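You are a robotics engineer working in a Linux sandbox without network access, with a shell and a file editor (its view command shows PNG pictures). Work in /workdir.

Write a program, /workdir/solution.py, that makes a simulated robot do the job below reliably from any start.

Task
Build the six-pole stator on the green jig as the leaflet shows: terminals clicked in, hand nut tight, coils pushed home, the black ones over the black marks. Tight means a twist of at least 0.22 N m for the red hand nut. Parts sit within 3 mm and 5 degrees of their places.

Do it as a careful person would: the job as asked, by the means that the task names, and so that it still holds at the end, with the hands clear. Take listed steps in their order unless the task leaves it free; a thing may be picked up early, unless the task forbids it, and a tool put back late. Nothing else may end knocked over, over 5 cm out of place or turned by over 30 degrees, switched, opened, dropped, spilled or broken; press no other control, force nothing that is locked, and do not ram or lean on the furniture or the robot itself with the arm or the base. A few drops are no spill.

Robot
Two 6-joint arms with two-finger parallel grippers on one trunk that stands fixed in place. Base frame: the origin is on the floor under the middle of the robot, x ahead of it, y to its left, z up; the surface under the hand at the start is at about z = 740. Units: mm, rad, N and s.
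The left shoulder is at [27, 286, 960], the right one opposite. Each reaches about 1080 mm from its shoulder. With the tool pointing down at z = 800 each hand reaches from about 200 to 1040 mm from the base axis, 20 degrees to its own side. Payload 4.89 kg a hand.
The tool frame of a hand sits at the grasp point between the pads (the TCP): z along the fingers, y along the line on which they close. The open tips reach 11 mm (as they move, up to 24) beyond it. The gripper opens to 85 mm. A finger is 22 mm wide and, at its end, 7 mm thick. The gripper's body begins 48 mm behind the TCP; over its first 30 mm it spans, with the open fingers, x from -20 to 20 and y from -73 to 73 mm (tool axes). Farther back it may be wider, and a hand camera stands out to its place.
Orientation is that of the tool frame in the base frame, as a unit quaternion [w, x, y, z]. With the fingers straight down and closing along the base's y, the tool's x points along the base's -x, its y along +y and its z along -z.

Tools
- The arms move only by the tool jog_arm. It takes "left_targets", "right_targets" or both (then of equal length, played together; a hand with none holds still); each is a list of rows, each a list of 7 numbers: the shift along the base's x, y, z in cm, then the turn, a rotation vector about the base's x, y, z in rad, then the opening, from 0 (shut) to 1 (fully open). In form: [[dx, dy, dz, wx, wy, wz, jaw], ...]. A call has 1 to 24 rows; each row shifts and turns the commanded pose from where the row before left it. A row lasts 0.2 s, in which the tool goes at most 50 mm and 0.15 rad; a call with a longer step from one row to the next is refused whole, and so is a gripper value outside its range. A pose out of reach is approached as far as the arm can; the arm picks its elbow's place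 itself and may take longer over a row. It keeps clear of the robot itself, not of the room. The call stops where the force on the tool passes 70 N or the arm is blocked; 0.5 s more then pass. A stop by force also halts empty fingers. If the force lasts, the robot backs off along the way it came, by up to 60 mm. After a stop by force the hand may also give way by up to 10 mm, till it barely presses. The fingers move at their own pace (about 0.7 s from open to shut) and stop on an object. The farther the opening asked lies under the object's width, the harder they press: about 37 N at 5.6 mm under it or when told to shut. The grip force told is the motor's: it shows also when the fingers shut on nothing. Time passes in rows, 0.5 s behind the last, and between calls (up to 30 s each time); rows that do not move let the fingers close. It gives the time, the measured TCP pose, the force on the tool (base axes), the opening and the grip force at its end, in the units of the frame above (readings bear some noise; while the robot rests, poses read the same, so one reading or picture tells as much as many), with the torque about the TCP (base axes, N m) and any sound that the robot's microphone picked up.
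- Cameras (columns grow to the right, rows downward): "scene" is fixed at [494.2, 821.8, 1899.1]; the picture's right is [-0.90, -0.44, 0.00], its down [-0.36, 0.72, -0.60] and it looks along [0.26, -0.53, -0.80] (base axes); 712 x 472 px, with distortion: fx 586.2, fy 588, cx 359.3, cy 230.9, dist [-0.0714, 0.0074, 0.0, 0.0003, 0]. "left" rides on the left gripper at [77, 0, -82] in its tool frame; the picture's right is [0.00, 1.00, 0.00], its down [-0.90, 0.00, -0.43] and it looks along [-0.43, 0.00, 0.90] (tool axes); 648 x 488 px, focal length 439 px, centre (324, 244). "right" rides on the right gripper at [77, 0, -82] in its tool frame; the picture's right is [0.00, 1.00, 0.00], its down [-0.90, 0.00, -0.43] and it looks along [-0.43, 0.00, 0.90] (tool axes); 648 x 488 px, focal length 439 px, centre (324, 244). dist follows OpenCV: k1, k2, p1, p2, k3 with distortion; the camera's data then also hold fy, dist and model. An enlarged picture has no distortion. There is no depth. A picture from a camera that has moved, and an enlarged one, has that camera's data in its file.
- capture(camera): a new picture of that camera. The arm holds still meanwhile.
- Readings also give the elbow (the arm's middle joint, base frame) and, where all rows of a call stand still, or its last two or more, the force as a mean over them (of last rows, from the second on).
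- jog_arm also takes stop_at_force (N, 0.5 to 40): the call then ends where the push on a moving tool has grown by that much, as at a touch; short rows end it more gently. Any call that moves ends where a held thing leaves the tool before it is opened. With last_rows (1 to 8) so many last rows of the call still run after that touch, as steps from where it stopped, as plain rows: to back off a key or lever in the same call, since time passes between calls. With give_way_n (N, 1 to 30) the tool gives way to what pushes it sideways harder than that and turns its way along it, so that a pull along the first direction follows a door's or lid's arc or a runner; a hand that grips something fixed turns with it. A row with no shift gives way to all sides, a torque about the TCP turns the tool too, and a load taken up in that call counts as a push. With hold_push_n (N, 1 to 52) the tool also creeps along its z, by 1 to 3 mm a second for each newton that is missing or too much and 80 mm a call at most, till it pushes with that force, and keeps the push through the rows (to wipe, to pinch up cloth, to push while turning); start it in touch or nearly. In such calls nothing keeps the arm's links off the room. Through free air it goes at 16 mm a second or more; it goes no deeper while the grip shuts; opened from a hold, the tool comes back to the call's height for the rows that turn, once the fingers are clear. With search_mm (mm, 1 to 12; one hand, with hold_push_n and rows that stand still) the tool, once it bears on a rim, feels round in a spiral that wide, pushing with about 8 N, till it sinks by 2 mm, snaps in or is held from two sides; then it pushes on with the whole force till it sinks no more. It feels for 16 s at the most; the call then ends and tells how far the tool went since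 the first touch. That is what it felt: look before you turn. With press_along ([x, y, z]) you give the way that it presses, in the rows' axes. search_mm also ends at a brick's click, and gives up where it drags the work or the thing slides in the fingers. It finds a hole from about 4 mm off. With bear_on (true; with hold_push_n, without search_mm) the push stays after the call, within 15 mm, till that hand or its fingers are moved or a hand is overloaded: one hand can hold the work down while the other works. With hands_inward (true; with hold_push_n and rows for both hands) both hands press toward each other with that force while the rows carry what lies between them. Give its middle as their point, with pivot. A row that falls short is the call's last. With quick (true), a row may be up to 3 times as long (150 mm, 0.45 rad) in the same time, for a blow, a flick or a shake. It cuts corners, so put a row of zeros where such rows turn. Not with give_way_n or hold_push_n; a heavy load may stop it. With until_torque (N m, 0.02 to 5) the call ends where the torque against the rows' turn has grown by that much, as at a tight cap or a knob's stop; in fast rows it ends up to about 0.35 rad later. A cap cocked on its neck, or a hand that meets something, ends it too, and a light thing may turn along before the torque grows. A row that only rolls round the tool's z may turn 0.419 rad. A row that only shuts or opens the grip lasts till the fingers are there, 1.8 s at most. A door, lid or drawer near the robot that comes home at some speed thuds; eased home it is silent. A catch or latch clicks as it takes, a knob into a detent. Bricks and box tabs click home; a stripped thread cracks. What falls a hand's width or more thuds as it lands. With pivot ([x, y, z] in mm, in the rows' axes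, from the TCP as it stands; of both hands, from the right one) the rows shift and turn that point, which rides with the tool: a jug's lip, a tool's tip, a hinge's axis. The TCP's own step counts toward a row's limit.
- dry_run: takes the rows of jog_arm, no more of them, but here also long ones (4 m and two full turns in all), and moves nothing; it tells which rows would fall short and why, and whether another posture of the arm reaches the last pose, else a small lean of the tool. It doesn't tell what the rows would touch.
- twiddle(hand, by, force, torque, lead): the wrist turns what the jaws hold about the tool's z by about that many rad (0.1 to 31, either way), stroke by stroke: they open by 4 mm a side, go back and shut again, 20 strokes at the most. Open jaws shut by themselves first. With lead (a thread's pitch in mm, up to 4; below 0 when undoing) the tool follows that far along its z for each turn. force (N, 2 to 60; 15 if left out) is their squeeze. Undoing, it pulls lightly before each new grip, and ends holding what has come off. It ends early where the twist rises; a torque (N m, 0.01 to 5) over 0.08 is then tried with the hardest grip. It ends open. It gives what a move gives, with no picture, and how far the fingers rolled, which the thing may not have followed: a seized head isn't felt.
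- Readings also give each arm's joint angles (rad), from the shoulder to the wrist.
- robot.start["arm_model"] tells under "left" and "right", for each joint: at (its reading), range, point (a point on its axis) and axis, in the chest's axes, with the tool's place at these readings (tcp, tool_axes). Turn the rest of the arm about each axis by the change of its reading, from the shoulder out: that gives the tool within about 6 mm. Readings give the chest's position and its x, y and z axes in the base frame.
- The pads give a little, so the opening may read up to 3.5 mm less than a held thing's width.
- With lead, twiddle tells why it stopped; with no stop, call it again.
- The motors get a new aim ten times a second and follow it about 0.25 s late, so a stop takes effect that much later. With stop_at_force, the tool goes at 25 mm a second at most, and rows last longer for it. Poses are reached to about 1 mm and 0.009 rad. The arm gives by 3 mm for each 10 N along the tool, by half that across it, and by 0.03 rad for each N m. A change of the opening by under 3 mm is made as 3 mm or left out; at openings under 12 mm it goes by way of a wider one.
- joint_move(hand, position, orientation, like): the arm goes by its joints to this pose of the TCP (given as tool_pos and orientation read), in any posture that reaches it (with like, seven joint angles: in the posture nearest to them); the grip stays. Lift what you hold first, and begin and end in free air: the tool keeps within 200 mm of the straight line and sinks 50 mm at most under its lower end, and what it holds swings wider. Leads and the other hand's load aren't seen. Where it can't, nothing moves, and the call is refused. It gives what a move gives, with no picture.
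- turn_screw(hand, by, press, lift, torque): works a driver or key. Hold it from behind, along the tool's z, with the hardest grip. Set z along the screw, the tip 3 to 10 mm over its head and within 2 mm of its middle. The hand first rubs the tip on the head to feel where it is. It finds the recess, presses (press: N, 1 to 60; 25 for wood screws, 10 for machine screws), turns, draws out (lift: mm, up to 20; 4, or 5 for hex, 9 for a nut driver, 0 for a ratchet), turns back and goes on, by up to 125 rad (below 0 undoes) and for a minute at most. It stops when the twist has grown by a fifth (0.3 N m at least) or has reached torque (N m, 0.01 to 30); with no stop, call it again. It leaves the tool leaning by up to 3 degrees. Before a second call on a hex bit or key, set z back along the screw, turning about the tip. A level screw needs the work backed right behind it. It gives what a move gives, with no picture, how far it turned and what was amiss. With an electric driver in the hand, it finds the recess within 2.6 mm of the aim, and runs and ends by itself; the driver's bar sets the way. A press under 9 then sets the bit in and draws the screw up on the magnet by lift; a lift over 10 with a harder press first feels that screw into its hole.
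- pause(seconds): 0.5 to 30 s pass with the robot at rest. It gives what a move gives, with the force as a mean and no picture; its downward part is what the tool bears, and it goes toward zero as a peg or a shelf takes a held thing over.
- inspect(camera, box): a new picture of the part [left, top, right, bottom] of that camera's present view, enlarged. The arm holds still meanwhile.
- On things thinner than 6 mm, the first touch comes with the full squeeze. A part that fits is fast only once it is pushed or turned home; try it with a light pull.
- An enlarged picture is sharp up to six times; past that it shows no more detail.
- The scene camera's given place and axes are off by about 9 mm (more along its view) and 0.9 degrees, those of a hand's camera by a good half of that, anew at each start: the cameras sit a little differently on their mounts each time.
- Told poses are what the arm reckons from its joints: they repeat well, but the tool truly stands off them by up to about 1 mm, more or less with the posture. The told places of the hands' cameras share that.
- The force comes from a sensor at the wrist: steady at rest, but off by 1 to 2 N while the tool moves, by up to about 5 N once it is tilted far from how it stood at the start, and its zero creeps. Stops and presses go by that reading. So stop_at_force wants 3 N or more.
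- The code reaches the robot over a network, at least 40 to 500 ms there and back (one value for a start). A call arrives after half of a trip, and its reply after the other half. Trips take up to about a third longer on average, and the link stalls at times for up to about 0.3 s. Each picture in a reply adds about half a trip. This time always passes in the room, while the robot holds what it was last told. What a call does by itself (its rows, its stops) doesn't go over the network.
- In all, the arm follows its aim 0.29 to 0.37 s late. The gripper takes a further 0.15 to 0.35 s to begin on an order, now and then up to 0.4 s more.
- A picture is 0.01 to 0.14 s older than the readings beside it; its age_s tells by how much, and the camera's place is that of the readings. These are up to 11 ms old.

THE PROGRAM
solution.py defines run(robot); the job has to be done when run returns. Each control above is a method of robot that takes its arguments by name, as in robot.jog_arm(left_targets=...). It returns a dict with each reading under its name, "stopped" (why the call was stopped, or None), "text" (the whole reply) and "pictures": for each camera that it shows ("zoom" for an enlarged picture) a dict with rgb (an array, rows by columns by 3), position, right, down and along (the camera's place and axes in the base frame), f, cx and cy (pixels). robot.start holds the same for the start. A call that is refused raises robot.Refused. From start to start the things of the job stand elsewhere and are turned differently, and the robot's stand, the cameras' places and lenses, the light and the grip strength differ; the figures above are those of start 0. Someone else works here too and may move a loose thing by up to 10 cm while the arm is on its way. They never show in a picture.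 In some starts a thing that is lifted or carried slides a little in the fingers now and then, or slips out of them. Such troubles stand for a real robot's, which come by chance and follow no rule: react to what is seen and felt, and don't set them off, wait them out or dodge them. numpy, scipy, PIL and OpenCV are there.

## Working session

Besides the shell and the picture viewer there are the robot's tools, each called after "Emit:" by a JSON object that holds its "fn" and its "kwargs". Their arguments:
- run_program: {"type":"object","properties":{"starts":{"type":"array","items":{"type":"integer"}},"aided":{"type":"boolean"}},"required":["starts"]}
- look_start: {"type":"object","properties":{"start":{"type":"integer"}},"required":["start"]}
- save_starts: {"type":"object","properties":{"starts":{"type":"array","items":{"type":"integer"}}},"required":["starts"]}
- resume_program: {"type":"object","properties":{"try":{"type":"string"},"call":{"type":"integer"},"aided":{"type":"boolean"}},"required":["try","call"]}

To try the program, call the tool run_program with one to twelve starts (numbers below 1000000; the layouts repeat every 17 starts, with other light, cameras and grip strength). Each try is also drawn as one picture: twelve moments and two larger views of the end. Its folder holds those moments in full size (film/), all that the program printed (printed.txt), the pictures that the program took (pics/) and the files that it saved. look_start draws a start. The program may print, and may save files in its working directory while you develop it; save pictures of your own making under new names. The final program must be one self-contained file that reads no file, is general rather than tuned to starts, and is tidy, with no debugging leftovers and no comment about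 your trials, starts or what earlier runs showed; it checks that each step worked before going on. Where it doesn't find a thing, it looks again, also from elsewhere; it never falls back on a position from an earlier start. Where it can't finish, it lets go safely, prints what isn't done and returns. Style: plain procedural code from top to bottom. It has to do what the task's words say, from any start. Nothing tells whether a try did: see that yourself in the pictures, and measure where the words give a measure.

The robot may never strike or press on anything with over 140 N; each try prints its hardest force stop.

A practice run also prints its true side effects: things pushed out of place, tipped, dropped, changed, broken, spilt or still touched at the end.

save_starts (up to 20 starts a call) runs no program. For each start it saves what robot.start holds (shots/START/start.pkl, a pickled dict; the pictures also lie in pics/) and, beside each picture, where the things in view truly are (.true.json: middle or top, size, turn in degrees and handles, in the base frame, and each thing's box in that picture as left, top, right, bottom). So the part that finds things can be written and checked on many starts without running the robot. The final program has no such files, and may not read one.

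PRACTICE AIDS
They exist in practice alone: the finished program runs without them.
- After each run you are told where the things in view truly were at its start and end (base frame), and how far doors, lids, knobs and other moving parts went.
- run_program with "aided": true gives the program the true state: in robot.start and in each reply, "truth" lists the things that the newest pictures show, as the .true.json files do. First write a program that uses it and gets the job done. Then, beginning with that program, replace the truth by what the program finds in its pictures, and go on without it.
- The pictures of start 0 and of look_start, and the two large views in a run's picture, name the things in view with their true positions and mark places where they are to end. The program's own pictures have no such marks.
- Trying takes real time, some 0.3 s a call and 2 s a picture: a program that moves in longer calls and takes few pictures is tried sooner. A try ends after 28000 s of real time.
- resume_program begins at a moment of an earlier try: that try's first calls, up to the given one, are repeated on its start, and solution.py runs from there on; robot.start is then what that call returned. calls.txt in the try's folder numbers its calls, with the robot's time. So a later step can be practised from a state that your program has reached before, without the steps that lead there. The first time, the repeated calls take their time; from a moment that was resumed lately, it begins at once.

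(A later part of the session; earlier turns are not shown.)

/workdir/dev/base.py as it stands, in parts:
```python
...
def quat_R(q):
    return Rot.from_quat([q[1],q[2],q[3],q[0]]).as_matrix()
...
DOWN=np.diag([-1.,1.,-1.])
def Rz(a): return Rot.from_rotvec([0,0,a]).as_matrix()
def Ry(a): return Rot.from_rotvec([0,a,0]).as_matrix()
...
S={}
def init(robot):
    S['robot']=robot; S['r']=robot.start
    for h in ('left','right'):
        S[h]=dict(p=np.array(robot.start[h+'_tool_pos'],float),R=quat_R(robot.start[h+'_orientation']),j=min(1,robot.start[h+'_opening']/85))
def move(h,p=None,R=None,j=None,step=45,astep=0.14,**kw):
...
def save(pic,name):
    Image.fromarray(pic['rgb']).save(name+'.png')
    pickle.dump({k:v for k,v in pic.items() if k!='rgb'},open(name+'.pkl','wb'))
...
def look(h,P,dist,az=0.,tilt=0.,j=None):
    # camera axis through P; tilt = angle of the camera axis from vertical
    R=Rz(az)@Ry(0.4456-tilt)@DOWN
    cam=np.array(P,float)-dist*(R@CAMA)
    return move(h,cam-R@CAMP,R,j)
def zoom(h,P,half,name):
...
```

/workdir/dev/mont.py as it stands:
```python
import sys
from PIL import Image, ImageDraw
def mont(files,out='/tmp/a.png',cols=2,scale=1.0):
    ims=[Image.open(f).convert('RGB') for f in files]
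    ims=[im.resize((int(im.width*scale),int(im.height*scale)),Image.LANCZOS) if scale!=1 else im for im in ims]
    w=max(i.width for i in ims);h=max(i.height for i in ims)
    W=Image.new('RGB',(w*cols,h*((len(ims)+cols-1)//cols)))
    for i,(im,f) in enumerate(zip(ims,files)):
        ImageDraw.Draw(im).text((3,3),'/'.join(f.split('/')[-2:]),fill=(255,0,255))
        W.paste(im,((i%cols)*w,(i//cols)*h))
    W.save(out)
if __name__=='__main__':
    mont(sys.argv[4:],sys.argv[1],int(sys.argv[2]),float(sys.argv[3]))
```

View /tmp/a.png

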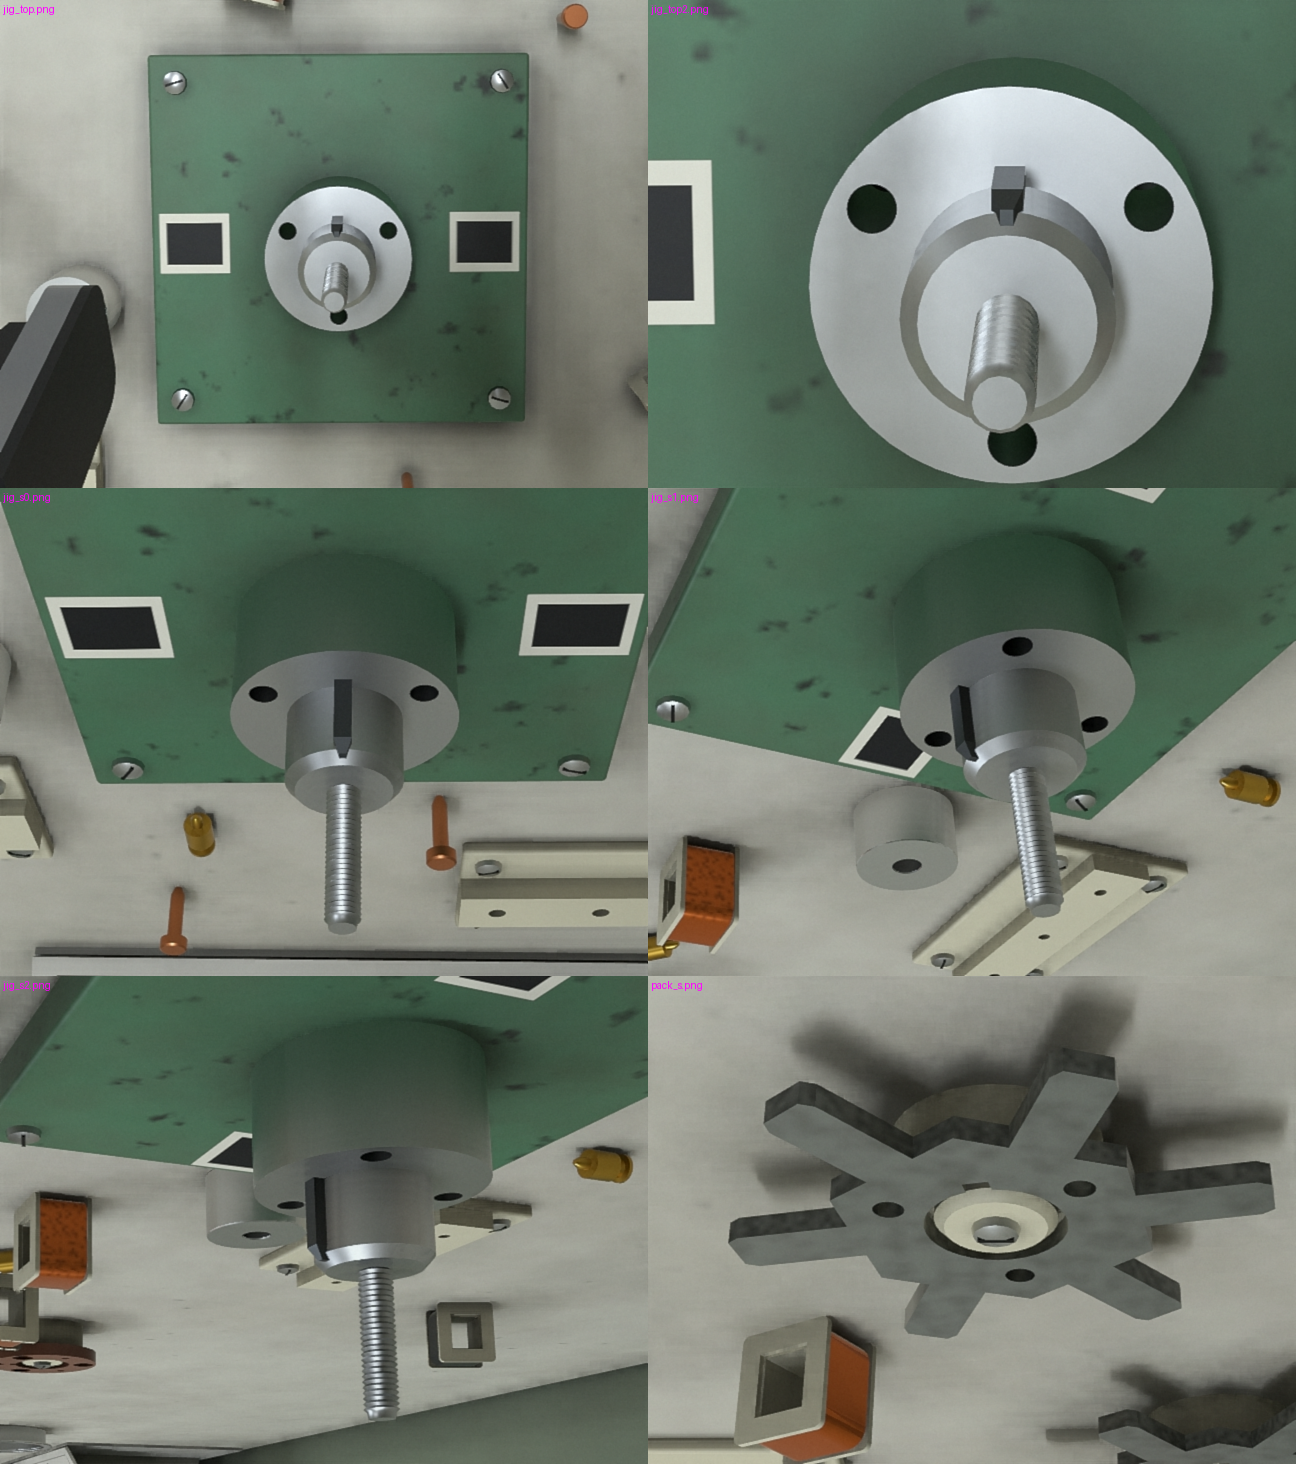

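View /tmp/b.png

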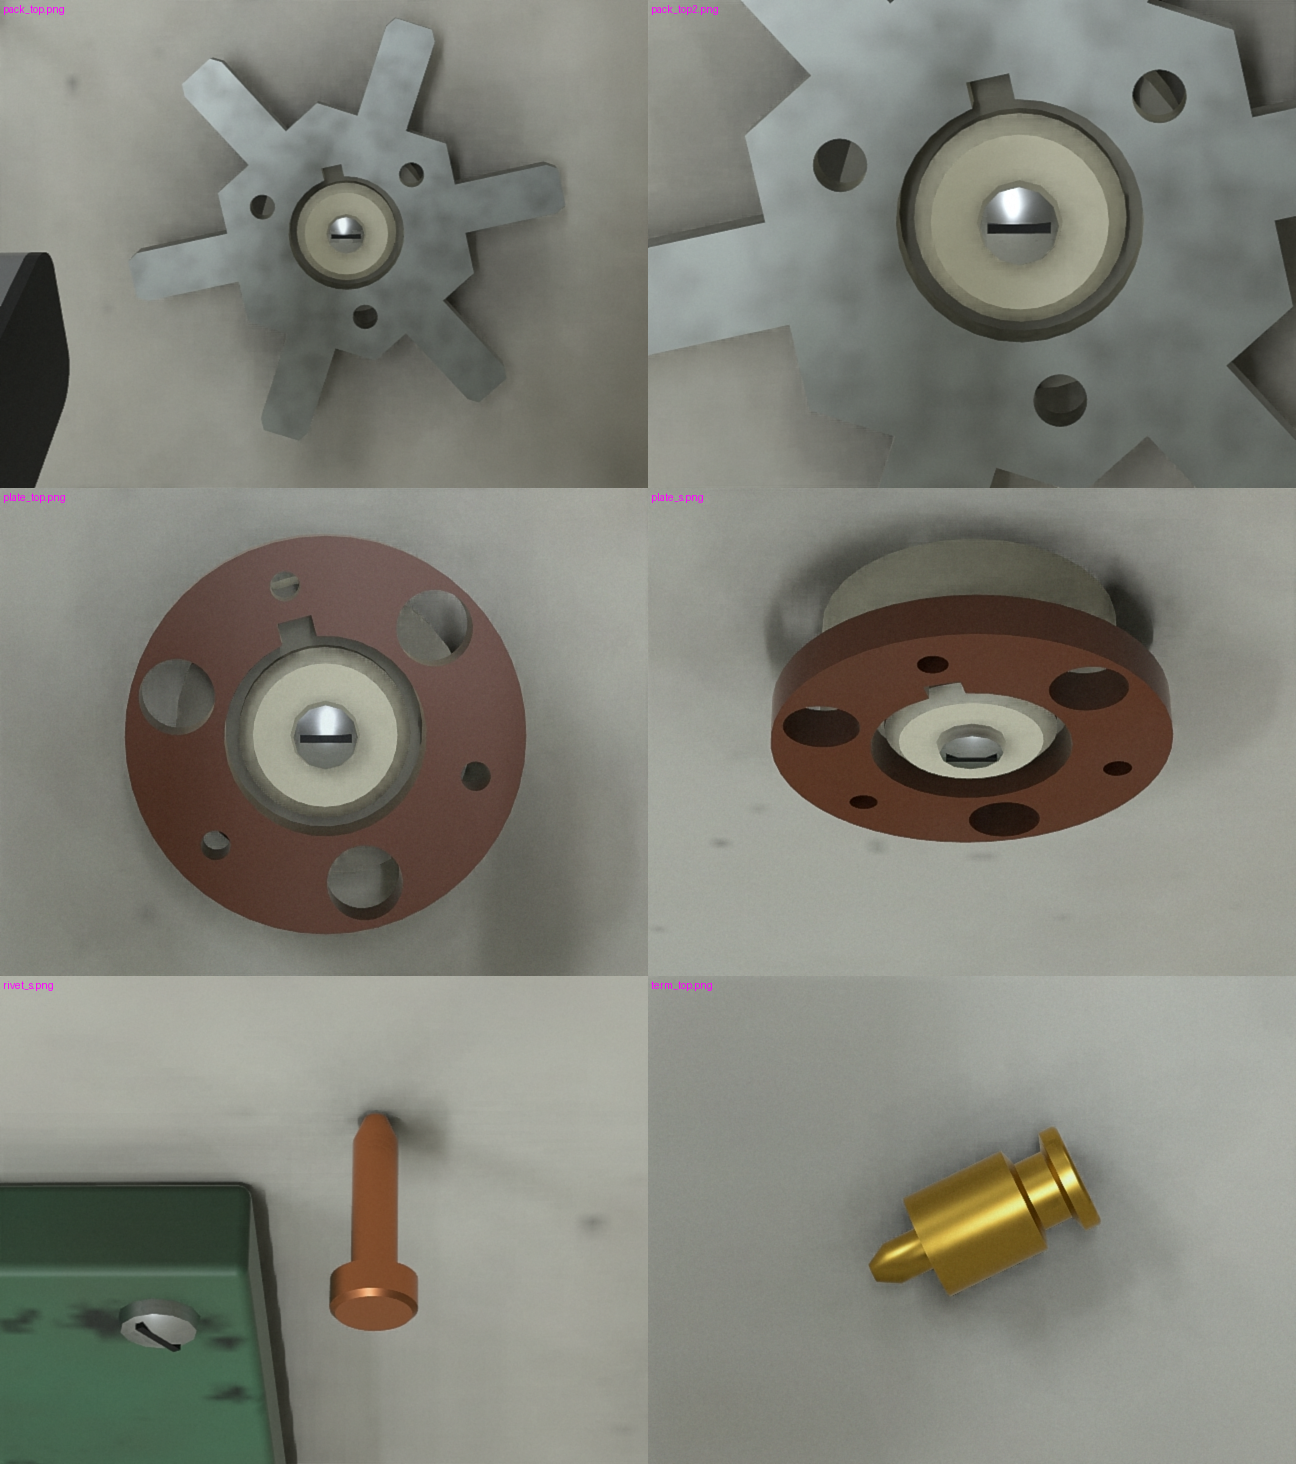

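View /tmp/c.png

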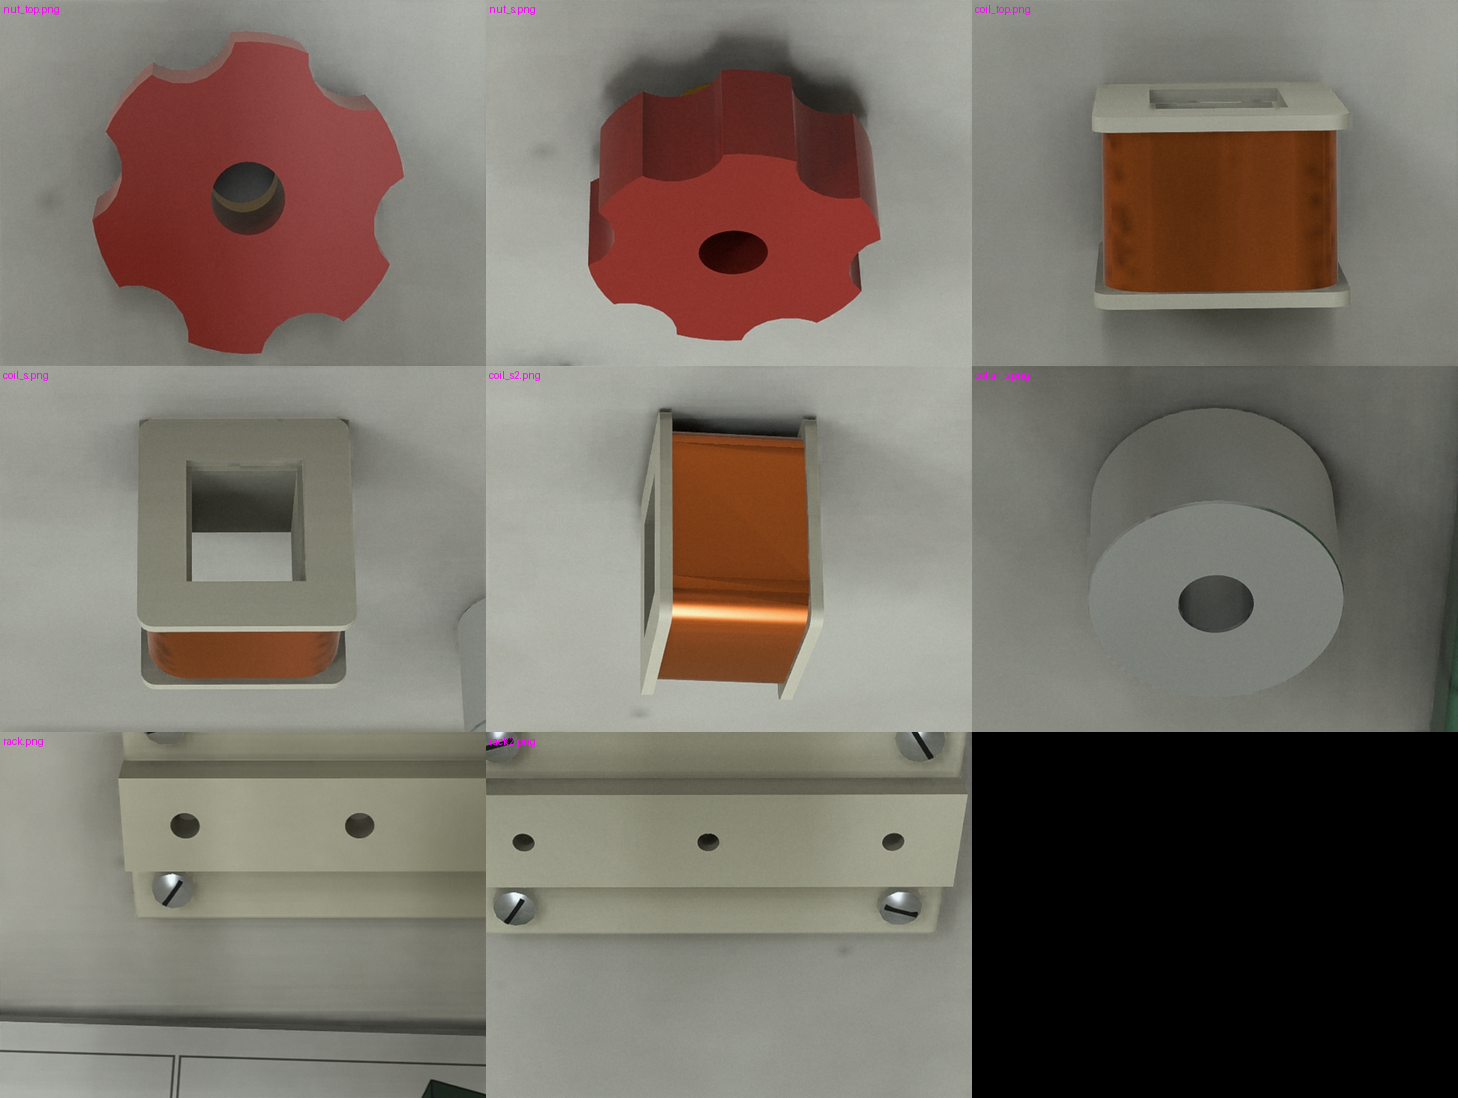

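```bash
cd /workdir; python3 - <<'E'
import json,pickle,numpy as np
for s in range(17):
    d=pickle.load(open(f'shots/{s}/start.pkl','rb'))
    am=d['arm_model']; ch=np.array(d['chest position'])
    B={h:np.array(am[h]['point'][0])+ch for h in am}
    th={}
    for c in ['scene','left','right']:
        for t in json.load(open(f'/workdir/shots/{s}/pics/000_{c}.true.json'))['things']:
            th[(t['name'],tuple(t['centre']))]=t
    out=[]
    for k in sorted(th):
        p=np.array(k[1]); dl,dr=[np.hypot(*(p-B[h])[:2]) for h in ('left','right')]
        if dl>890: out.append(f"{k[0].split()[1][:4]}{'!' if dr>890 else ''}:{dl:.0f}/{dr:.0f}")
    P=d['pictures']
    print(s,B['left'].round(),B['right'].round(),d['left_tool_pos'],d['right_tool_pos'],P['left']['f'],P['right']['f'],P['left']['rgb'].shape[:2],P['scene']['rgb'].shape[:2], (np.array(P['left']['position'])-d['left_tool_pos']).round(1),P['left']['along'].round(3))
    print('     ',' '.join(out))
E
python3 - <<'E'
import pickle,numpy as np
from scipy.optimize import least_squares
from scipy.spatial.transform import Rotation as Rot
D='/workdir/runs/004_start0/'
obs={'jig_top':dict(a=(159.5,214),b=(229,213.5),c=(230,272.5),d=(161,274),e=(450,212.5),f=(519,211.5),g=(519,270.5),h=(449.5,271.5),h1=(287.5,231),h2=(388,230.5),h3=(338.5,316),stud=(333.5,301),man=(336.5,271),s1=(174.5,82.5),s2=(502,80),s3=(182.5,399.5),s4=(499,397.5)),
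'jig_s0':{k:(u,v-488) for k,(u,v) in dict(a=(45,597),b=(161,597),c=(174,657),d=(65,658),e=(527,594),f=(644,593),g=(623,654),h=(519,655),h1=(263,694),h2=(424,693),stud=(343,926),man=(343,785),s3=(128,771),s4=(574,769)).items()},
'jig_s1':{k:(u-648,v-488) for k,(u,v) in dict(h2=(1017,646),h1=(937,738),h3=(1095,724),stud=(1045,909),a=(838,762),d=(914,778),b=(882,706),s1=(673,712),s3=(1080,803)).items()},
'jig_s2':{k:(u,v-976) for k,(u,v) in dict(h2=(375,1156),h1=(290,1205),h3=(448,1196),stud=(381,1416),a=(191,1165),s1=(23,1139)).items()}}
P={k:pickle.load(open(D+k+'.pkl','rb')) for k in obs}
names=sorted({n for o in obs.values() for n in o})
def res(x):
    r=[]
    for k,o in obs.items():
        p=P[k]; R=np.array([p['right'],p['down'],p['along']]).T
        c=p['position']+R@x[:3]; R=R@Rot.from_rotvec(x[3:6]).as_matrix()
        for n,uv in o.items():
            q=(x[6:].reshape(-1,3)[names.index(n)]-c)@R
            r+=[p['cx']+p['f']*q[0]/q[2]-uv[0],p['cy']+p['f']*q[1]/q[2]-uv[1]]
    return np.r_[r,x[:3]/4,x[3:6]/0.007]
s=least_squares(res,np.r_[np.zeros(6),np.tile([800,100,770.],len(names))])
print(s.x[:6],np.std(s.fun))
for n,p in zip(names,s.x[6:].reshape(-1,3)): print(n,p.round(1))
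E
```

```text
0 [ 60. 420. 960.] [  60. -420.  960.] [535.1, 166.4, 1092.6] [609.4, -329.9, 1025.2] 438.7 438.7 (488, 648) (472, 712) [-76.1   1.3  82. ] [ 0.431  0.    -0.902]
      coil:946/677 coil!:1126/1009 term:916/797 coll:895/889 coil:951/788 rive!:911/1022 rive!:1001/1031 plat:1046/811
1 [ 60. 420. 960.] [  60. -420.  960.] [627.3, 192.0, 1102.7] [612.7, -487.0, 1052.4] 438.7 438.7 (488, 648) (472, 712) [-76.8  -0.8  82.2] [ 0.431 -0.001 -0.902]
      coil:894/885 coil:907/676 coil:1089/786 plat:1012/648
2 [ 60. 420. 960.] [  60. -420.  960.] [552.0, 93.4, 1096.7] [540.4, -314.4, 1053.4] 438.7 438.7 (488, 648) (472, 712) [-77.1   1.1  82.4] [ 0.43  -0.001 -0.903]
      coil:893/643 coil:1047/844 coil:932/722 rive:1013/802 plat:1008/704
3 [ 60. 420. 960.] [  60. -420.  960.] [545.0, 131.5, 1077.1] [565.9, -406.5, 1119.4] 438.7 438.7 (488, 648) (472, 712) [-77.7   0.9  82.5] [ 0.431 -0.    -0.902]
      coil:1122/732 coll:1116/843 coil:911/609 coil:984/693 coil:986/819 rive:894/887 plat:1012/648
4 [ 60. 420. 960.] [  60. -420.  960.] [558.4, 234.5, 1032.9] [658.1, -372.0, 1027.1] 438.7 438.7 (488, 648) (472, 712) [-76.1  -0.7  82.3] [ 0.429 -0.    -0.903]
      coil:944/707 coil:1126/862 term!:1047/914 coil!:938/896 rive!:895/985 plat:1008/704
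5 [ 60. 420. 960.] [  60. -420.  960.] [670.8, 326.7, 1047.1] [565.5, -218.5, 1107.8] 438.7 438.7 (488, 648) (472, 712) [-76.3   0.9  82.1] [ 0.432  0.001 -0.902]
      coil!:1047/920 coil:1053/810 coil:1007/872 plat:937/724
6 [ 60. 420. 960.] [  60. -420.  960.] [643.6, 200.7, 1075.4] [682.7, -386.8, 1078.3] 438.7 438.7 (488, 648) (472, 712) [-75.7  -0.4  82.3] [ 0.43  -0.002 -0.903]
      coil:986/641 coil!:976/913 term!:917/920 term!:1191/928 coll:912/784 coil:1122/820 coil!:956/949 coil!:1133/933 rive:900/675 rive!:909/1049 plat:1078/747
7 [ 60. 420. 960.] [  60. -420.  960.] [617.4, 410.5, 1042.7] [583.4, -177.9, 1037.8] 438.7 438.7 (488, 648) (472, 712) [-77.6   0.5  82.1] [ 0.43   0.001 -0.903]
      coil!:975/905 coil!:940/1099 coil!:894/915 coil!:1135/921 rive!:957/995 plat:984/836
8 [ 60. 420. 960.] [  60. -420.  960.] [495.8, 262.3, 1112.7] [539.9, -150.4, 1116.6] 438.7 438.7 (488, 648) (472, 712) [-76.5   1.   82.4] [ 0.431  0.001 -0.902]
      coil:893/605 coil!:972/980 term!:1050/953 coll:1039/863 coil:965/835 coil!:903/984 coil!:1121/904 rive!:906/1260 plat:1011/763
9 [ 60. 420. 960.] [  60. -420.  960.] [642.9, 254.2, 1061.7] [619.9, -199.6, 1073.9] 438.7 438.7 (488, 648) (472, 712) [-76.8   1.2  82.2] [ 0.431 -0.    -0.902]
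      coil:994/664 coil:896/724
10 [ 60. 420. 960.] [  60. -420.  960.] [562.9, 281.5, 1049.9] [580.3, -239.9, 1116.4] 438.7 438.7 (488, 648) (472, 712) [-76.8  -1.6  82.4] [ 0.43  -0.    -0.903]
      coil!:929/996 coil!:1106/899 term!:996/1042 coil!:898/907 rive:958/859 plat:1014/822
11 [ 60. 420. 960.] [  60. -420.  960.] [568.3, 358.0, 1098.7] [600.8, -201.5, 1120.9] 438.7 438.7 (488, 648) (472, 712) [-78.   -0.6  82.1] [ 0.431 -0.001 -0.902]
      term:916/825 coil!:969/891 rive!:906/1012 rive!:922/993 plat:905/742
12 [ 60. 420. 960.] [  60. -420.  960.] [564.7, 270.4, 1028.7] [532.5, -175.0, 1050.9] 438.7 438.7 (488, 648) (472, 712) [-78.    0.   82.2] [ 0.431 -0.001 -0.903]
      coil!:1052/902 term:922/870 term!:897/990 coll!:921/955 coil:966/807 coil:1060/849 coil:1121/852 plat:1009/762
13 [ 60. 420. 960.] [  60. -420.  960.] [646.8, 250.9, 1072.8] [504.8, -243.2, 1049.6] 438.7 438.7 (488, 648) (472, 712) [-77.4   1.3  82.3] [ 0.431 -0.    -0.902]
      coil:998/788 term:1071/781 plat:974/654
14 [ 60. 420. 960.] [  60. -420.  960.] [530.1, 294.0, 1088.6] [522.7, -202.4, 1044.8] 438.7 438.7 (488, 648) (472, 712) [-75.8  -0.6  82.3] [ 0.43  -0.001 -0.903]
      term:985/544 coll:924/519 coil:894/646 rive:960/842 plat:974/654
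15 [ 60. 420. 960.] [  60. -420.  960.] [601.6, 274.2, 1025.7] [543.1, -141.7, 1090.5] 438.7 438.7 (488, 648) (472, 712) [-76.4   0.6  82.3] [ 0.433  0.001 -0.902]
      coil:1019/861 coll!:899/986 coil:1040/777 rive!:893/1017 plat:976/774
16 [ 60. 420. 960.] [  60. -420.  960.] [502.9, 247.8, 1119.6] [540.7, -148.6, 1095.6] 438.7 438.7 (488, 648) (472, 712) [-75.9  -0.3  82.2] [ 0.43  -0.002 -0.903]
      coll:994/576 plat:974/654
[-3.24783665e+00 -7.81130585e-01 -4.20811565e+00 -6.75910958e-03
 -2.97339333e-03  6.96562452e-03] 0.47739290564304887
a [807.3  31.6 755. ]
b [807.7  58.6 754.9]
c [830.6  58.5 755.1]
d [830.9  31.5 754.8]
e [807.6 143.7 755. ]
f [807.3 170.7 755.1]
g [830.6 169.7 755.2]
h [830.8 143.7 755.1]
h1 [808.8  83.4 781.9]
h2 [808.9 119.1 782. ]
h3 [840.  101.1 781.8]
man [819.  101.1 799.6]
s1 [756.9  39.  756.4]
s2 [  589.  -1034.1  7868.5]
s3 [880.7  39.  756.6]
s4 [880.6 163.  757.1]
stud [819.1 101.3 833.7]
```

```bash
cd /workdir; cat >> dev/base.py <<'E'
LOG=[]
def rec(r,tag,h=None):
    d={k:v for k,v in r.items() if k not in('text',)}
    d['tag']=tag; d['hand']=h; d['last']={k:v for k,v in S['r'].items() if k not in ('pictures','text')}
    if h: d['cmd']=dict(S[h])
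    LOG.append(d)
def dump(): pickle.dump(LOG,open('log.pkl','wb'))
E
cat > dev/e1.py <<'E'
def run(robot):
    init(robot)
    rec(robot.start,'start')
    J=np.array([820,100,780.])
    for h in('left','right'):
        for j in (1,0.7,0.45,0.3,0.15,0.0):
            move(h,j=j); S['r']=robot.pause(seconds=0.6); r=robot.capture(camera=h); rec(r,'fing',h)
            if j==0.15:
                r=robot.inspect(camera=h,box=[224,250,424,400]); rec(r,'fingz',h)
        move(h,j=1)
    print(r['text'])
    for dist,az,tilt in [(260,0,0),(260,0,0.45),(200,0,0.45),(260,0,0.8),(260,0.8,0.45),(260,1.5,0.45),(260,2.0,0.45),(260,0.8,0.1),(260,-0.8,0.45),(260,-1.5,0.45),(260,-1.5,0.8),(260,-2.3,0.45),(260,-2.9,0.45),(260,-1.5,0.1),(350,0,0.3),(170,0,0.45)]:
        look('left',J,dist,az,tilt); S['r']=robot.pause(seconds=0.5); r=robot.capture(camera='left'); rec(r,'jig','left')
        r=zoom('left',J,95,'tmp'); rec(r,'jigz','left')
        print(dist,az,tilt,S['r']['stopped'],np.round(S['r']['left_tool_pos']-S['left']['p'],1),S['r']['left_joint angles'])
    look('left',J,200,0,0.45)
    for d in [(0.3,0,0)]*3+[(-0.3,0,0)]*3+[(0,0.3,0)]*3+[(0,-0.3,0)]*3+[(0,0,-.3)]*3+[(0,0,.3)]*3:
        r=move('left',S['left']['p']+d); a=np.round(r['left_tool_pos']-S['left']['p'],1); S['r']=robot.pause(seconds=0.5)
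        print(d,a,np.round(S['r']['left_tool_pos']-S['left']['p'],1))
        r=zoom('left',J,80,'tmp'); rec(r,'step','left')
    move('left',[535,400,1090],DOWN)
    for dist,az,tilt in [(260,0.5,0.7),(260,0.5,1.0),(200,0.5,0.7),(260,1.1,0.8),(260,-0.1,0.8),(330,0.5,0.6)]:
        look('right',J,dist,az,tilt); S['r']=robot.pause(seconds=0.5); r=robot.capture(camera='right'); rec(r,'jig','right')
        r=zoom('right',J,95,'tmp'); rec(r,'jigz','right')
        print(dist,az,tilt,S['r']['stopped'],np.round(S['r']['right_tool_pos']-S['right']['p'],1),S['r']['right_joint angles'])
    # side view of the left hand
    move('right',[560,-150,1000],Rz(np.pi/2)@Ry(-1.1)@DOWN)
    for yaw,j in [(0,1),(np.pi/2,1),(np.pi/2,0.45),(np.pi/2,0.15),(np.pi/2,0),(0,0)]:
        move('left',[560,130,960],Rz(yaw)@DOWN,j); S['r']=robot.pause(seconds=1); r=robot.capture(camera='right'); rec(r,'side','right')
    dump()
E
cat dev/base.py dev/e1.py > solution.py
```

```text
(no output)
```

Emit:
{"fn": "run_program", "kwargs": {"starts": [0], "aided": true}}

```text
start 0: the program ran to its end; ended at 234 s after 203 calls; force stops 0; side effects: none; picture: runs/005_start0/film.png
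truly, at the start (base frame, mm): lamination pack middle [790.0, 285.0, 756.0], turned -78.0 degrees; lamination pack middle [820.0, 430.0, 756.0], turned -110.0 degrees; lamination pack middle [940.0, 345.0, 756.0], turned -82.0 degrees; copper rivet middle [923.0, 127.0, 752.0], turned 12.0 degrees; copper rivet middle [985.0, 36.0, 752.0], turned 134.0 degrees; copper rivet middle [732.0, 189.0, 752.0], turned 177.0 degrees; copper coil middle [795.0, -59.0, 754.0], turned -180.0 degrees; copper coil middle [715.0, 68.0, 754.0], turned 167.0 degrees; black coil middle [718.0, -260.0, 754.0], turned -88.0 degrees; copper coil middle [884.0, 235.0, 754.0], turned -149.0 degrees; copper coil middle [807.0, -168.0, 754.0], turned 84.0 degrees; black coil middle [1032.0, -149.0, 754.0], turned 109.0 degrees; terminal plate middle [855.0, -260.0, 757.0], turned -75.0 degrees; clamp collar middle [847.0, -7.0, 750.0], turned 55.0 degrees; brass terminal middle [705.0, -144.0, 744.0], turned -64.0 degrees; brass terminal middle [799.0, -121.0, 744.0], turned 44.0 degrees
truly, at the end (base frame, mm): lamination pack middle [790.0, 285.0, 756.0], turned -78.0 degrees; lamination pack middle [820.0, 430.0, 756.0], turned -110.0 degrees; lamination pack middle [940.0, 345.0, 756.0], turned -82.0 degrees; copper rivet middle [923.0, 127.0, 752.0], turned 12.0 degrees; copper rivet middle [985.0, 36.0, 752.0], turned 134.0 degrees; copper rivet middle [732.0, 189.0, 752.0], turned 177.0 degrees; copper coil middle [795.0, -59.0, 754.0], turned -180.0 degrees; copper coil middle [715.0, 68.0, 754.0], turned 167.0 degrees; black coil middle [718.0, -260.0, 754.0], turned -88.0 degrees; copper coil middle [884.0, 235.0, 754.0], turned -149.0 degrees; copper coil middle [807.0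, -168.0, 754.0], turned 84.0 degrees; black coil middle [1032.0, -149.0, 754.0], turned 109.0 degrees; terminal plate middle [855.0, -260.0, 757.0], turned -75.0 degrees; clamp collar middle [847.0, -7.0, 750.0], turned 55.0 degrees; brass terminal middle [936.0, 50.0, 744.0], turned 0.0 degrees; red hand nut middle [645.0, -114.0, 750.0], turned 171.0 degrees
, 1.773, 2.616, 1.7, 0.284]
260 0.8 0.45 None [-57.9  11.8  28. ] [0.304, 0.651, 0.0, 1.182, 1.873, 1.648, 1.103]
260 1.5 0.45 None [-57.7  12.   27.3] [0.311, 0.75, 0.0, 0.995, 1.728, 1.656, 1.812]
260 2.0 0.45 None [-57.9  12.   27.4] [0.295, 0.813, 0.0, 0.874, 1.634, 1.641, 2.297]
260 0.8 0.1 None [-58.3  12.   27.2] [0.15, 0.78, 0.0, 0.918, 1.545, 1.36, 0.935]
260 -0.8 0.45 None [-58.7  11.7  26.9] [0.194, 0.571, 0.0, 1.323, 1.963, 1.518, -0.602]
260 -1.5 0.45 None [-58.5  12.   27.1] [0.164, 0.634, 0.0, 1.204, 1.857, 1.487, -1.335]
260 -1.5 0.8 None [-57.8  11.9  27. ] [-0.021, 0.572, 0.0, 1.424, 2.018, 1.133, -1.517]
260 -2.3 0.45 None [-58.3  12.   27.2] [0.175, 0.749, 0.0, 0.991, 1.689, 1.497, -2.124]
260 -2.9 0.45 None [-58.3  12.   27.5] [0.206, 0.824, 0.0, 0.848, 1.592, 1.536, -2.69]
260 -1.5 0.1 None [-57.4  12.2  27.5] [0.335, 0.817, 0.0, 0.864, 1.567, 1.81, -1.15]
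350 0 0.3 None [-58.5  12.5  27.7] [0.244, 0.602, 0.0, 1.002, 1.541, 1.553, 0.241]
170 0 0.45 None [-58.5  12.3  27.2] [0.243, 0.728, 0.0, 1.279, 2.093, 1.592, 0.239]
(0.3, 0, 0) [-58.4  11.9  26.9] [-58.4  11.9  26.9]
(0.3, 0, 0) [-58.7  11.9  26.9] [-58.7  11.9  26.9]
(0.3, 0, 0) [-58.3  12.5  27. ] [-58.3  12.5  27.1]
(-0.3, 0, 0) [-58.   12.4  27.1] [-58.   12.4  27.1]
(-0.3, 0, 0) [-58.7  11.9  27.1] [-58.7  11.9  27.1]
(-0.3, 0, 0) [-58.4  11.9  27.1] [-58.4  11.9  27.1]
(0, 0.3, 0) [-58.4  11.6  27.1] [-58.4  11.6  27.1]
(0, 0.3, 0) [-58.4  11.3  27.1] [-58.4  11.3  27.1]
(0, 0.3, 0) [-58.6  12.2  27.3] [-58.6  12.1  27.3]
(0, -0.3, 0) [-58.6  12.4  27.3] [-58.6  12.4  27.3]
(0, -0.3, 0) [-58.1  11.7  27.1] [-58.1  11.7  27.1]
(0, -0.3, 0) [-58.1  12.   27.1] [-58.1  12.   27.1]
(0, 0, -0.3) [-58.1  12.   27.4] [-58.1  12.   27.4]
(0, 0, -0.3) [-58.1  12.   27.7] [-58.1  12.   27.7]
(0, 0, -0.3) [-58.1  12.1  26.9] [-58.1  12.   27. ]
(0, 0, 0.3) [-58.1  11.9  27.8] [-58.2  11.9  27.8]
(0, 0, 0.3) [-58.2  12.   27.5] [-58.2  11.9  27.5]
(0, 0, 0.3) [-58.2  11.9  27.2] [-58.2  11.9  27.2]
260 0.5 0.7 None [-0.4  0.5  0.3] [0.447, 0.812, 0.0, 1.079, 2.143, 1.557, -0.054]
260 0.5 1.0 None [-0.1  0.5 -0.2] [0.438, 0.707, 0.0, 1.518, 2.78, 1.539, -0.056]
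200 0.5 0.7 None [-0.   0.1  0.4] [0.449, 0.955, 0.0, 0.935, 2.145, 1.555, -0.052]
260 1.1 0.8 None [-0.5  0.6  0.7] [0.323, 0.794, 0.0, 1.157, 2.211, 1.326, -0.747]
260 -0.1 0.8 None [-0.6  0.3  0.6] [0.569, 0.855, 0.0, 1.049, 2.185, 1.787, 0.637]
330 0.5 0.6 None [-0.8  0.3  0.2] [0.447, 0.749, 0.0, 0.984, 1.887, 1.564, -0.051]
```

```bash
cd /workdir/runs/005_start0; head -40 printed.txt | tail -22; python3 - <<'E'
import pickle,numpy as np,sys
sys.path.insert(0,'/workdir/dev')
from base import *
L=pickle.load(open('log.pkl','rb'))
k=0
for d in L:
    if d['tag'] in('fing','fingz','side'):
        for c,p in d['pictures'].items(): Image.fromarray(p['rgb']).save(f"/tmp/{d['tag']}{k}.png"); print(d['tag'],k,d['last']['left_opening'],d['last']['right_opening'],end='; '); k+=1
print()
print([k for k in L[1]])
for d in L:
    if d['tag'] in('jig','step'):
        h=d['hand']; p=list(d['pictures'].values())[0]; Rc=np.array([p['right'],p['down'],p['along']]).T
        R=quat_R(d['last'][h+'_orientation'])
        print(d['tag'],(R.T@(p['position']-d['last'][h+'_tool_pos'])).round(1),(R.T@p['along']).round(3),p['position'],Rot.from_matrix(R@d['cmd']['R'].T).as_rotvec().round(4))
E
python3 ../../dev/mont.py /tmp/a.png 3 0.75 /tmp/fing0.png /tmp/fing2.png /tmp/fing4.png /tmp/fingz5.png /tmp/fing6.png /tmp/fing7.png /tmp/side1[4-9].png
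```

```text
(0.3, 0, 0) [-58.7  11.9  26.9] [-58.7  11.9  26.9]
(0.3, 0, 0) [-58.3  12.5  27. ] [-58.3  12.5  27.1]
(-0.3, 0, 0) [-58.   12.4  27.1] [-58.   12.4  27.1]
(-0.3, 0, 0) [-58.7  11.9  27.1] [-58.7  11.9  27.1]
(-0.3, 0, 0) [-58.4  11.9  27.1] [-58.4  11.9  27.1]
(0, 0.3, 0) [-58.4  11.6  27.1] [-58.4  11.6  27.1]
(0, 0.3, 0) [-58.4  11.3  27.1] [-58.4  11.3  27.1]
(0, 0.3, 0) [-58.6  12.2  27.3] [-58.6  12.1  27.3]
(0, -0.3, 0) [-58.6  12.4  27.3] [-58.6  12.4  27.3]
(0, -0.3, 0) [-58.1  11.7  27.1] [-58.1  11.7  27.1]
(0, -0.3, 0) [-58.1  12.   27.1] [-58.1  12.   27.1]
(0, 0, -0.3) [-58.1  12.   27.4] [-58.1  12.   27.4]
(0, 0, -0.3) [-58.1  12.   27.7] [-58.1  12.   27.7]
(0, 0, -0.3) [-58.1  12.1  26.9] [-58.1  12.   27. ]
(0, 0, 0.3) [-58.1  11.9  27.8] [-58.2  11.9  27.8]
(0, 0, 0.3) [-58.2  12.   27.5] [-58.2  11.9  27.5]
(0, 0, 0.3) [-58.2  11.9  27.2] [-58.2  11.9  27.2]
260 0.5 0.7 None [-0.4  0.5  0.3] [0.447, 0.812, 0.0, 1.079, 2.143, 1.557, -0.054]
260 0.5 1.0 None [-0.1  0.5 -0.2] [0.438, 0.707, 0.0, 1.518, 2.78, 1.539, -0.056]
200 0.5 0.7 None [-0.   0.1  0.4] [0.449, 0.955, 0.0, 0.935, 2.145, 1.555, -0.052]
260 1.1 0.8 None [-0.5  0.6  0.7] [0.323, 0.794, 0.0, 1.157, 2.211, 1.326, -0.747]
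260 -0.1 0.8 None [-0.6  0.3  0.6] [0.569, 0.855, 0.0, 1.049, 2.185, 1.787, 0.637]
fing 0 85.2 85.2; fing 1 59.2 85.2; fing 2 38.4 85.2; fing 3 25.2 85.2; fing 4 12.4 85.2; fingz 5 12.4 85.2; fing 6 0.0 85.2; fing 7 85.2 85.2; fing 8 85.2 59.2; fing 9 85.2 38.4; fing 10 85.2 25.2; fing 11 85.2 13.2; fingz 12 85.2 13.2; fing 13 85.2 0.0; side 14 85.2 84.8; side 15 85.2 84.8; side 16 37.9 84.8; side 17 13.2 84.8; side 18 0.0 84.8; side 19 0.0 84.8; 
['stopped', 'taken', 'truth', 'pictures', 'tag', 'hand', 'last', 'cmd']
jig [ 76.6   0.9 -82.2] [-0.433 -0.     0.902] [ 753.8  114.1 1064.4] [-0.0043 -0.0818 -0.0011]
jig [ 76.    1.  -81.9] [-0.431  0.001  0.902] [ 643.5  113.7 1034.8] [-0.004  -0.0836 -0.002 ]
jig [ 76.    0.5 -82.2] [-0.431  0.001  0.902] [668.8 113.8 981.2] [-0.004  -0.0836 -0.002 ]
jig [ 76.2   0.8 -81.8] [-0.433  0.001  0.901] [572.9 113.1 980.1] [-0.0016 -0.0788 -0.0023]
jig [ 75.5   0.4 -82.1] [-0.431 -0.     0.902] [ 679.3   27.5 1035.5] [ 0.0583 -0.06    0.0001]
jig [ 76.2  -0.8 -82.1] [-0.431 -0.     0.902] [ 754.4   -6.4 1034.9] [ 0.0816 -0.0098 -0.    ]
jig [ 76.5  -0.9 -82.5] [-0.431 -0.001  0.902] [ 812.1    3.9 1035.3] [ 0.0776  0.029  -0.    ]
jig [ 76.    0.2 -82.3] [-0.431  0.001  0.902] [ 738.1   88.  1061.8] [ 0.061  -0.0606  0.002 ]
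jig [ 77.    1.4 -82.2] [-0.43  -0.     0.903] [ 678.9  198.4 1034.4] [-0.0612 -0.0566  0.0026]
jig [ 77.6   0.7 -82.4] [-0.43   0.001  0.903] [ 753.9  231.9 1034.9] [-0.0818 -0.0042 -0.    ]
jig [ 77.4   0.7 -82.3] [-0.43   0.     0.903] [749.7 302.3 979.6] [-0.0833 -0.0035 -0.0017]
jig [ 77.8  -0.1 -82.5] [-0.429  0.001  0.903] [ 841.9  201.9 1034.9] [-0.0594  0.0589  0.0042]
jig [ 77.7  -0.6 -82.4] [-0.429 -0.001  0.903] [ 878.4  141.7 1035.1] [-0.0175  0.0822  0.0074]
jig [ 78.    0.8 -82.1] [-0.43   0.002  0.903] [ 761.6  147.3 1062.6] [-0.0817  0.0019  0.0005]
jig [ 76.    0.5 -82.4] [-0.431  0.001  0.903] [ 651.8  113.5 1136.8] [-0.0023 -0.0816 -0.0038]
jig [ 76.2   0.8 -82.4] [-0.431  0.001  0.902] [681.8 113.4 954. ] [ 0.     -0.0836 -0.004 ]
step [ 76.5   0.9 -82.4] [-0.431  0.001  0.902] [668.9 113.1 980.7] [ 0.     -0.0836 -0.004 ]
step [ 76.5   0.9 -82.4] [-0.431  0.001  0.902] [668.9 113.1 980.7] [ 0.     -0.0836 -0.004 ]
step [ 76.1   0.9 -82. ] [-0.431  0.001  0.902] [670.  113.7 980.5] [ 0.     -0.0836 -0.004 ]
step [ 76.1   1.  -82. ] [-0.431  0.001  0.902] [670.  113.7 980.5] [ 0.     -0.0836 -0.004 ]
step [ 76.    1.  -82.1] [-0.431  0.001  0.902] [669.1 113.2 980.6] [ 0.     -0.0836 -0.004 ]
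step [ 76.    1.  -82.1] [-0.431  0.001  0.902] [669.1 113.2 980.6] [ 0.     -0.0836 -0.004 ]
step [ 76.    1.  -82.1] [-0.431  0.001  0.902] [669.1 113.2 980.6] [ 0.     -0.0836 -0.004 ]
step [ 76.    1.  -82.1] [-0.431  0.001  0.902] [669.1 113.2 980.6] [ 0.     -0.0836 -0.004 ]
step [ 76.2   0.9 -82.1] [-0.431  0.001  0.902] [668.7 114.2 980.8] [ 0.     -0.0836 -0.004 ]
step [ 76.2   0.9 -82.1] [-0.431  0.001  0.902] [668.7 114.2 980.8] [ 0.     -0.0836 -0.004 ]
step [ 76.2   0.9 -82.2] [-0.431  0.001  0.902] [669.2 113.2 980.7] [ 0.     -0.0836 -0.004 ]
step [ 76.2   0.9 -82.2] [-0.431  0.001  0.902] [669.2 113.2 980.7] [ 0.     -0.0836 -0.004 ]
step [ 76.2   0.9 -82.1] [-0.431  0.001  0.902] [669.2 113.2 980.6] [ 0.     -0.0836 -0.004 ]
step [ 76.2   0.9 -82.1] [-0.431  0.001  0.902] [669.2 113.2 980.6] [ 0.     -0.0836 -0.004 ]
step [ 76.2   0.8 -82.3] [-0.431  0.001  0.902] [669.2 113.1 979.8] [ 0.     -0.0836 -0.004 ]
step [ 76.3   1.1 -82.2] [-0.431  0.001  0.902] [669.  113.3 980.8] [ 0.     -0.0836 -0.004 ]
step [ 76.3   1.1 -82.2] [-0.431  0.001  0.902] [669.  113.3 980.8] [ 0.     -0.0836 -0.004 ]
step [ 76.3   1.1 -82.2] [-0.431  0.001  0.902] [669.  113.3 980.8] [ 0.     -0.0836 -0.004 ]
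jig [ 76.1  -1.  -81.2] [-0.433  0.     0.901] [674.3  19.7 979. ] [-0.0021  0.0034  0.0031]
jig [ 75.7  -1.1 -81.1] [-0.43  -0.001  0.903] [629.9  -4.9 920.1] [-0.0019 -0.0027  0.0038]
jig [ 76.   -0.6 -81.1] [-0.431 -0.001  0.902] [708.4  38.  932.7] [0.0028 0.0005 0.0035]
jig [ 76.6  -1.3 -81.6] [-0.43  -0.001  0.903] [736.2 -65.8 961.3] [-0.0001 -0.0045  0.0014]
jig [ 75.9  -0.2 -80.9] [-0.432  0.001  0.902] [635.3 118.6 961.2] [-0.0003  0.0021  0.0003]
jig [ 76.2  -1.  -81.4] [-0.431  0.     0.902] [ 656.9   10.8 1052.2] [-0.0003  0.0014 -0.0032]
```

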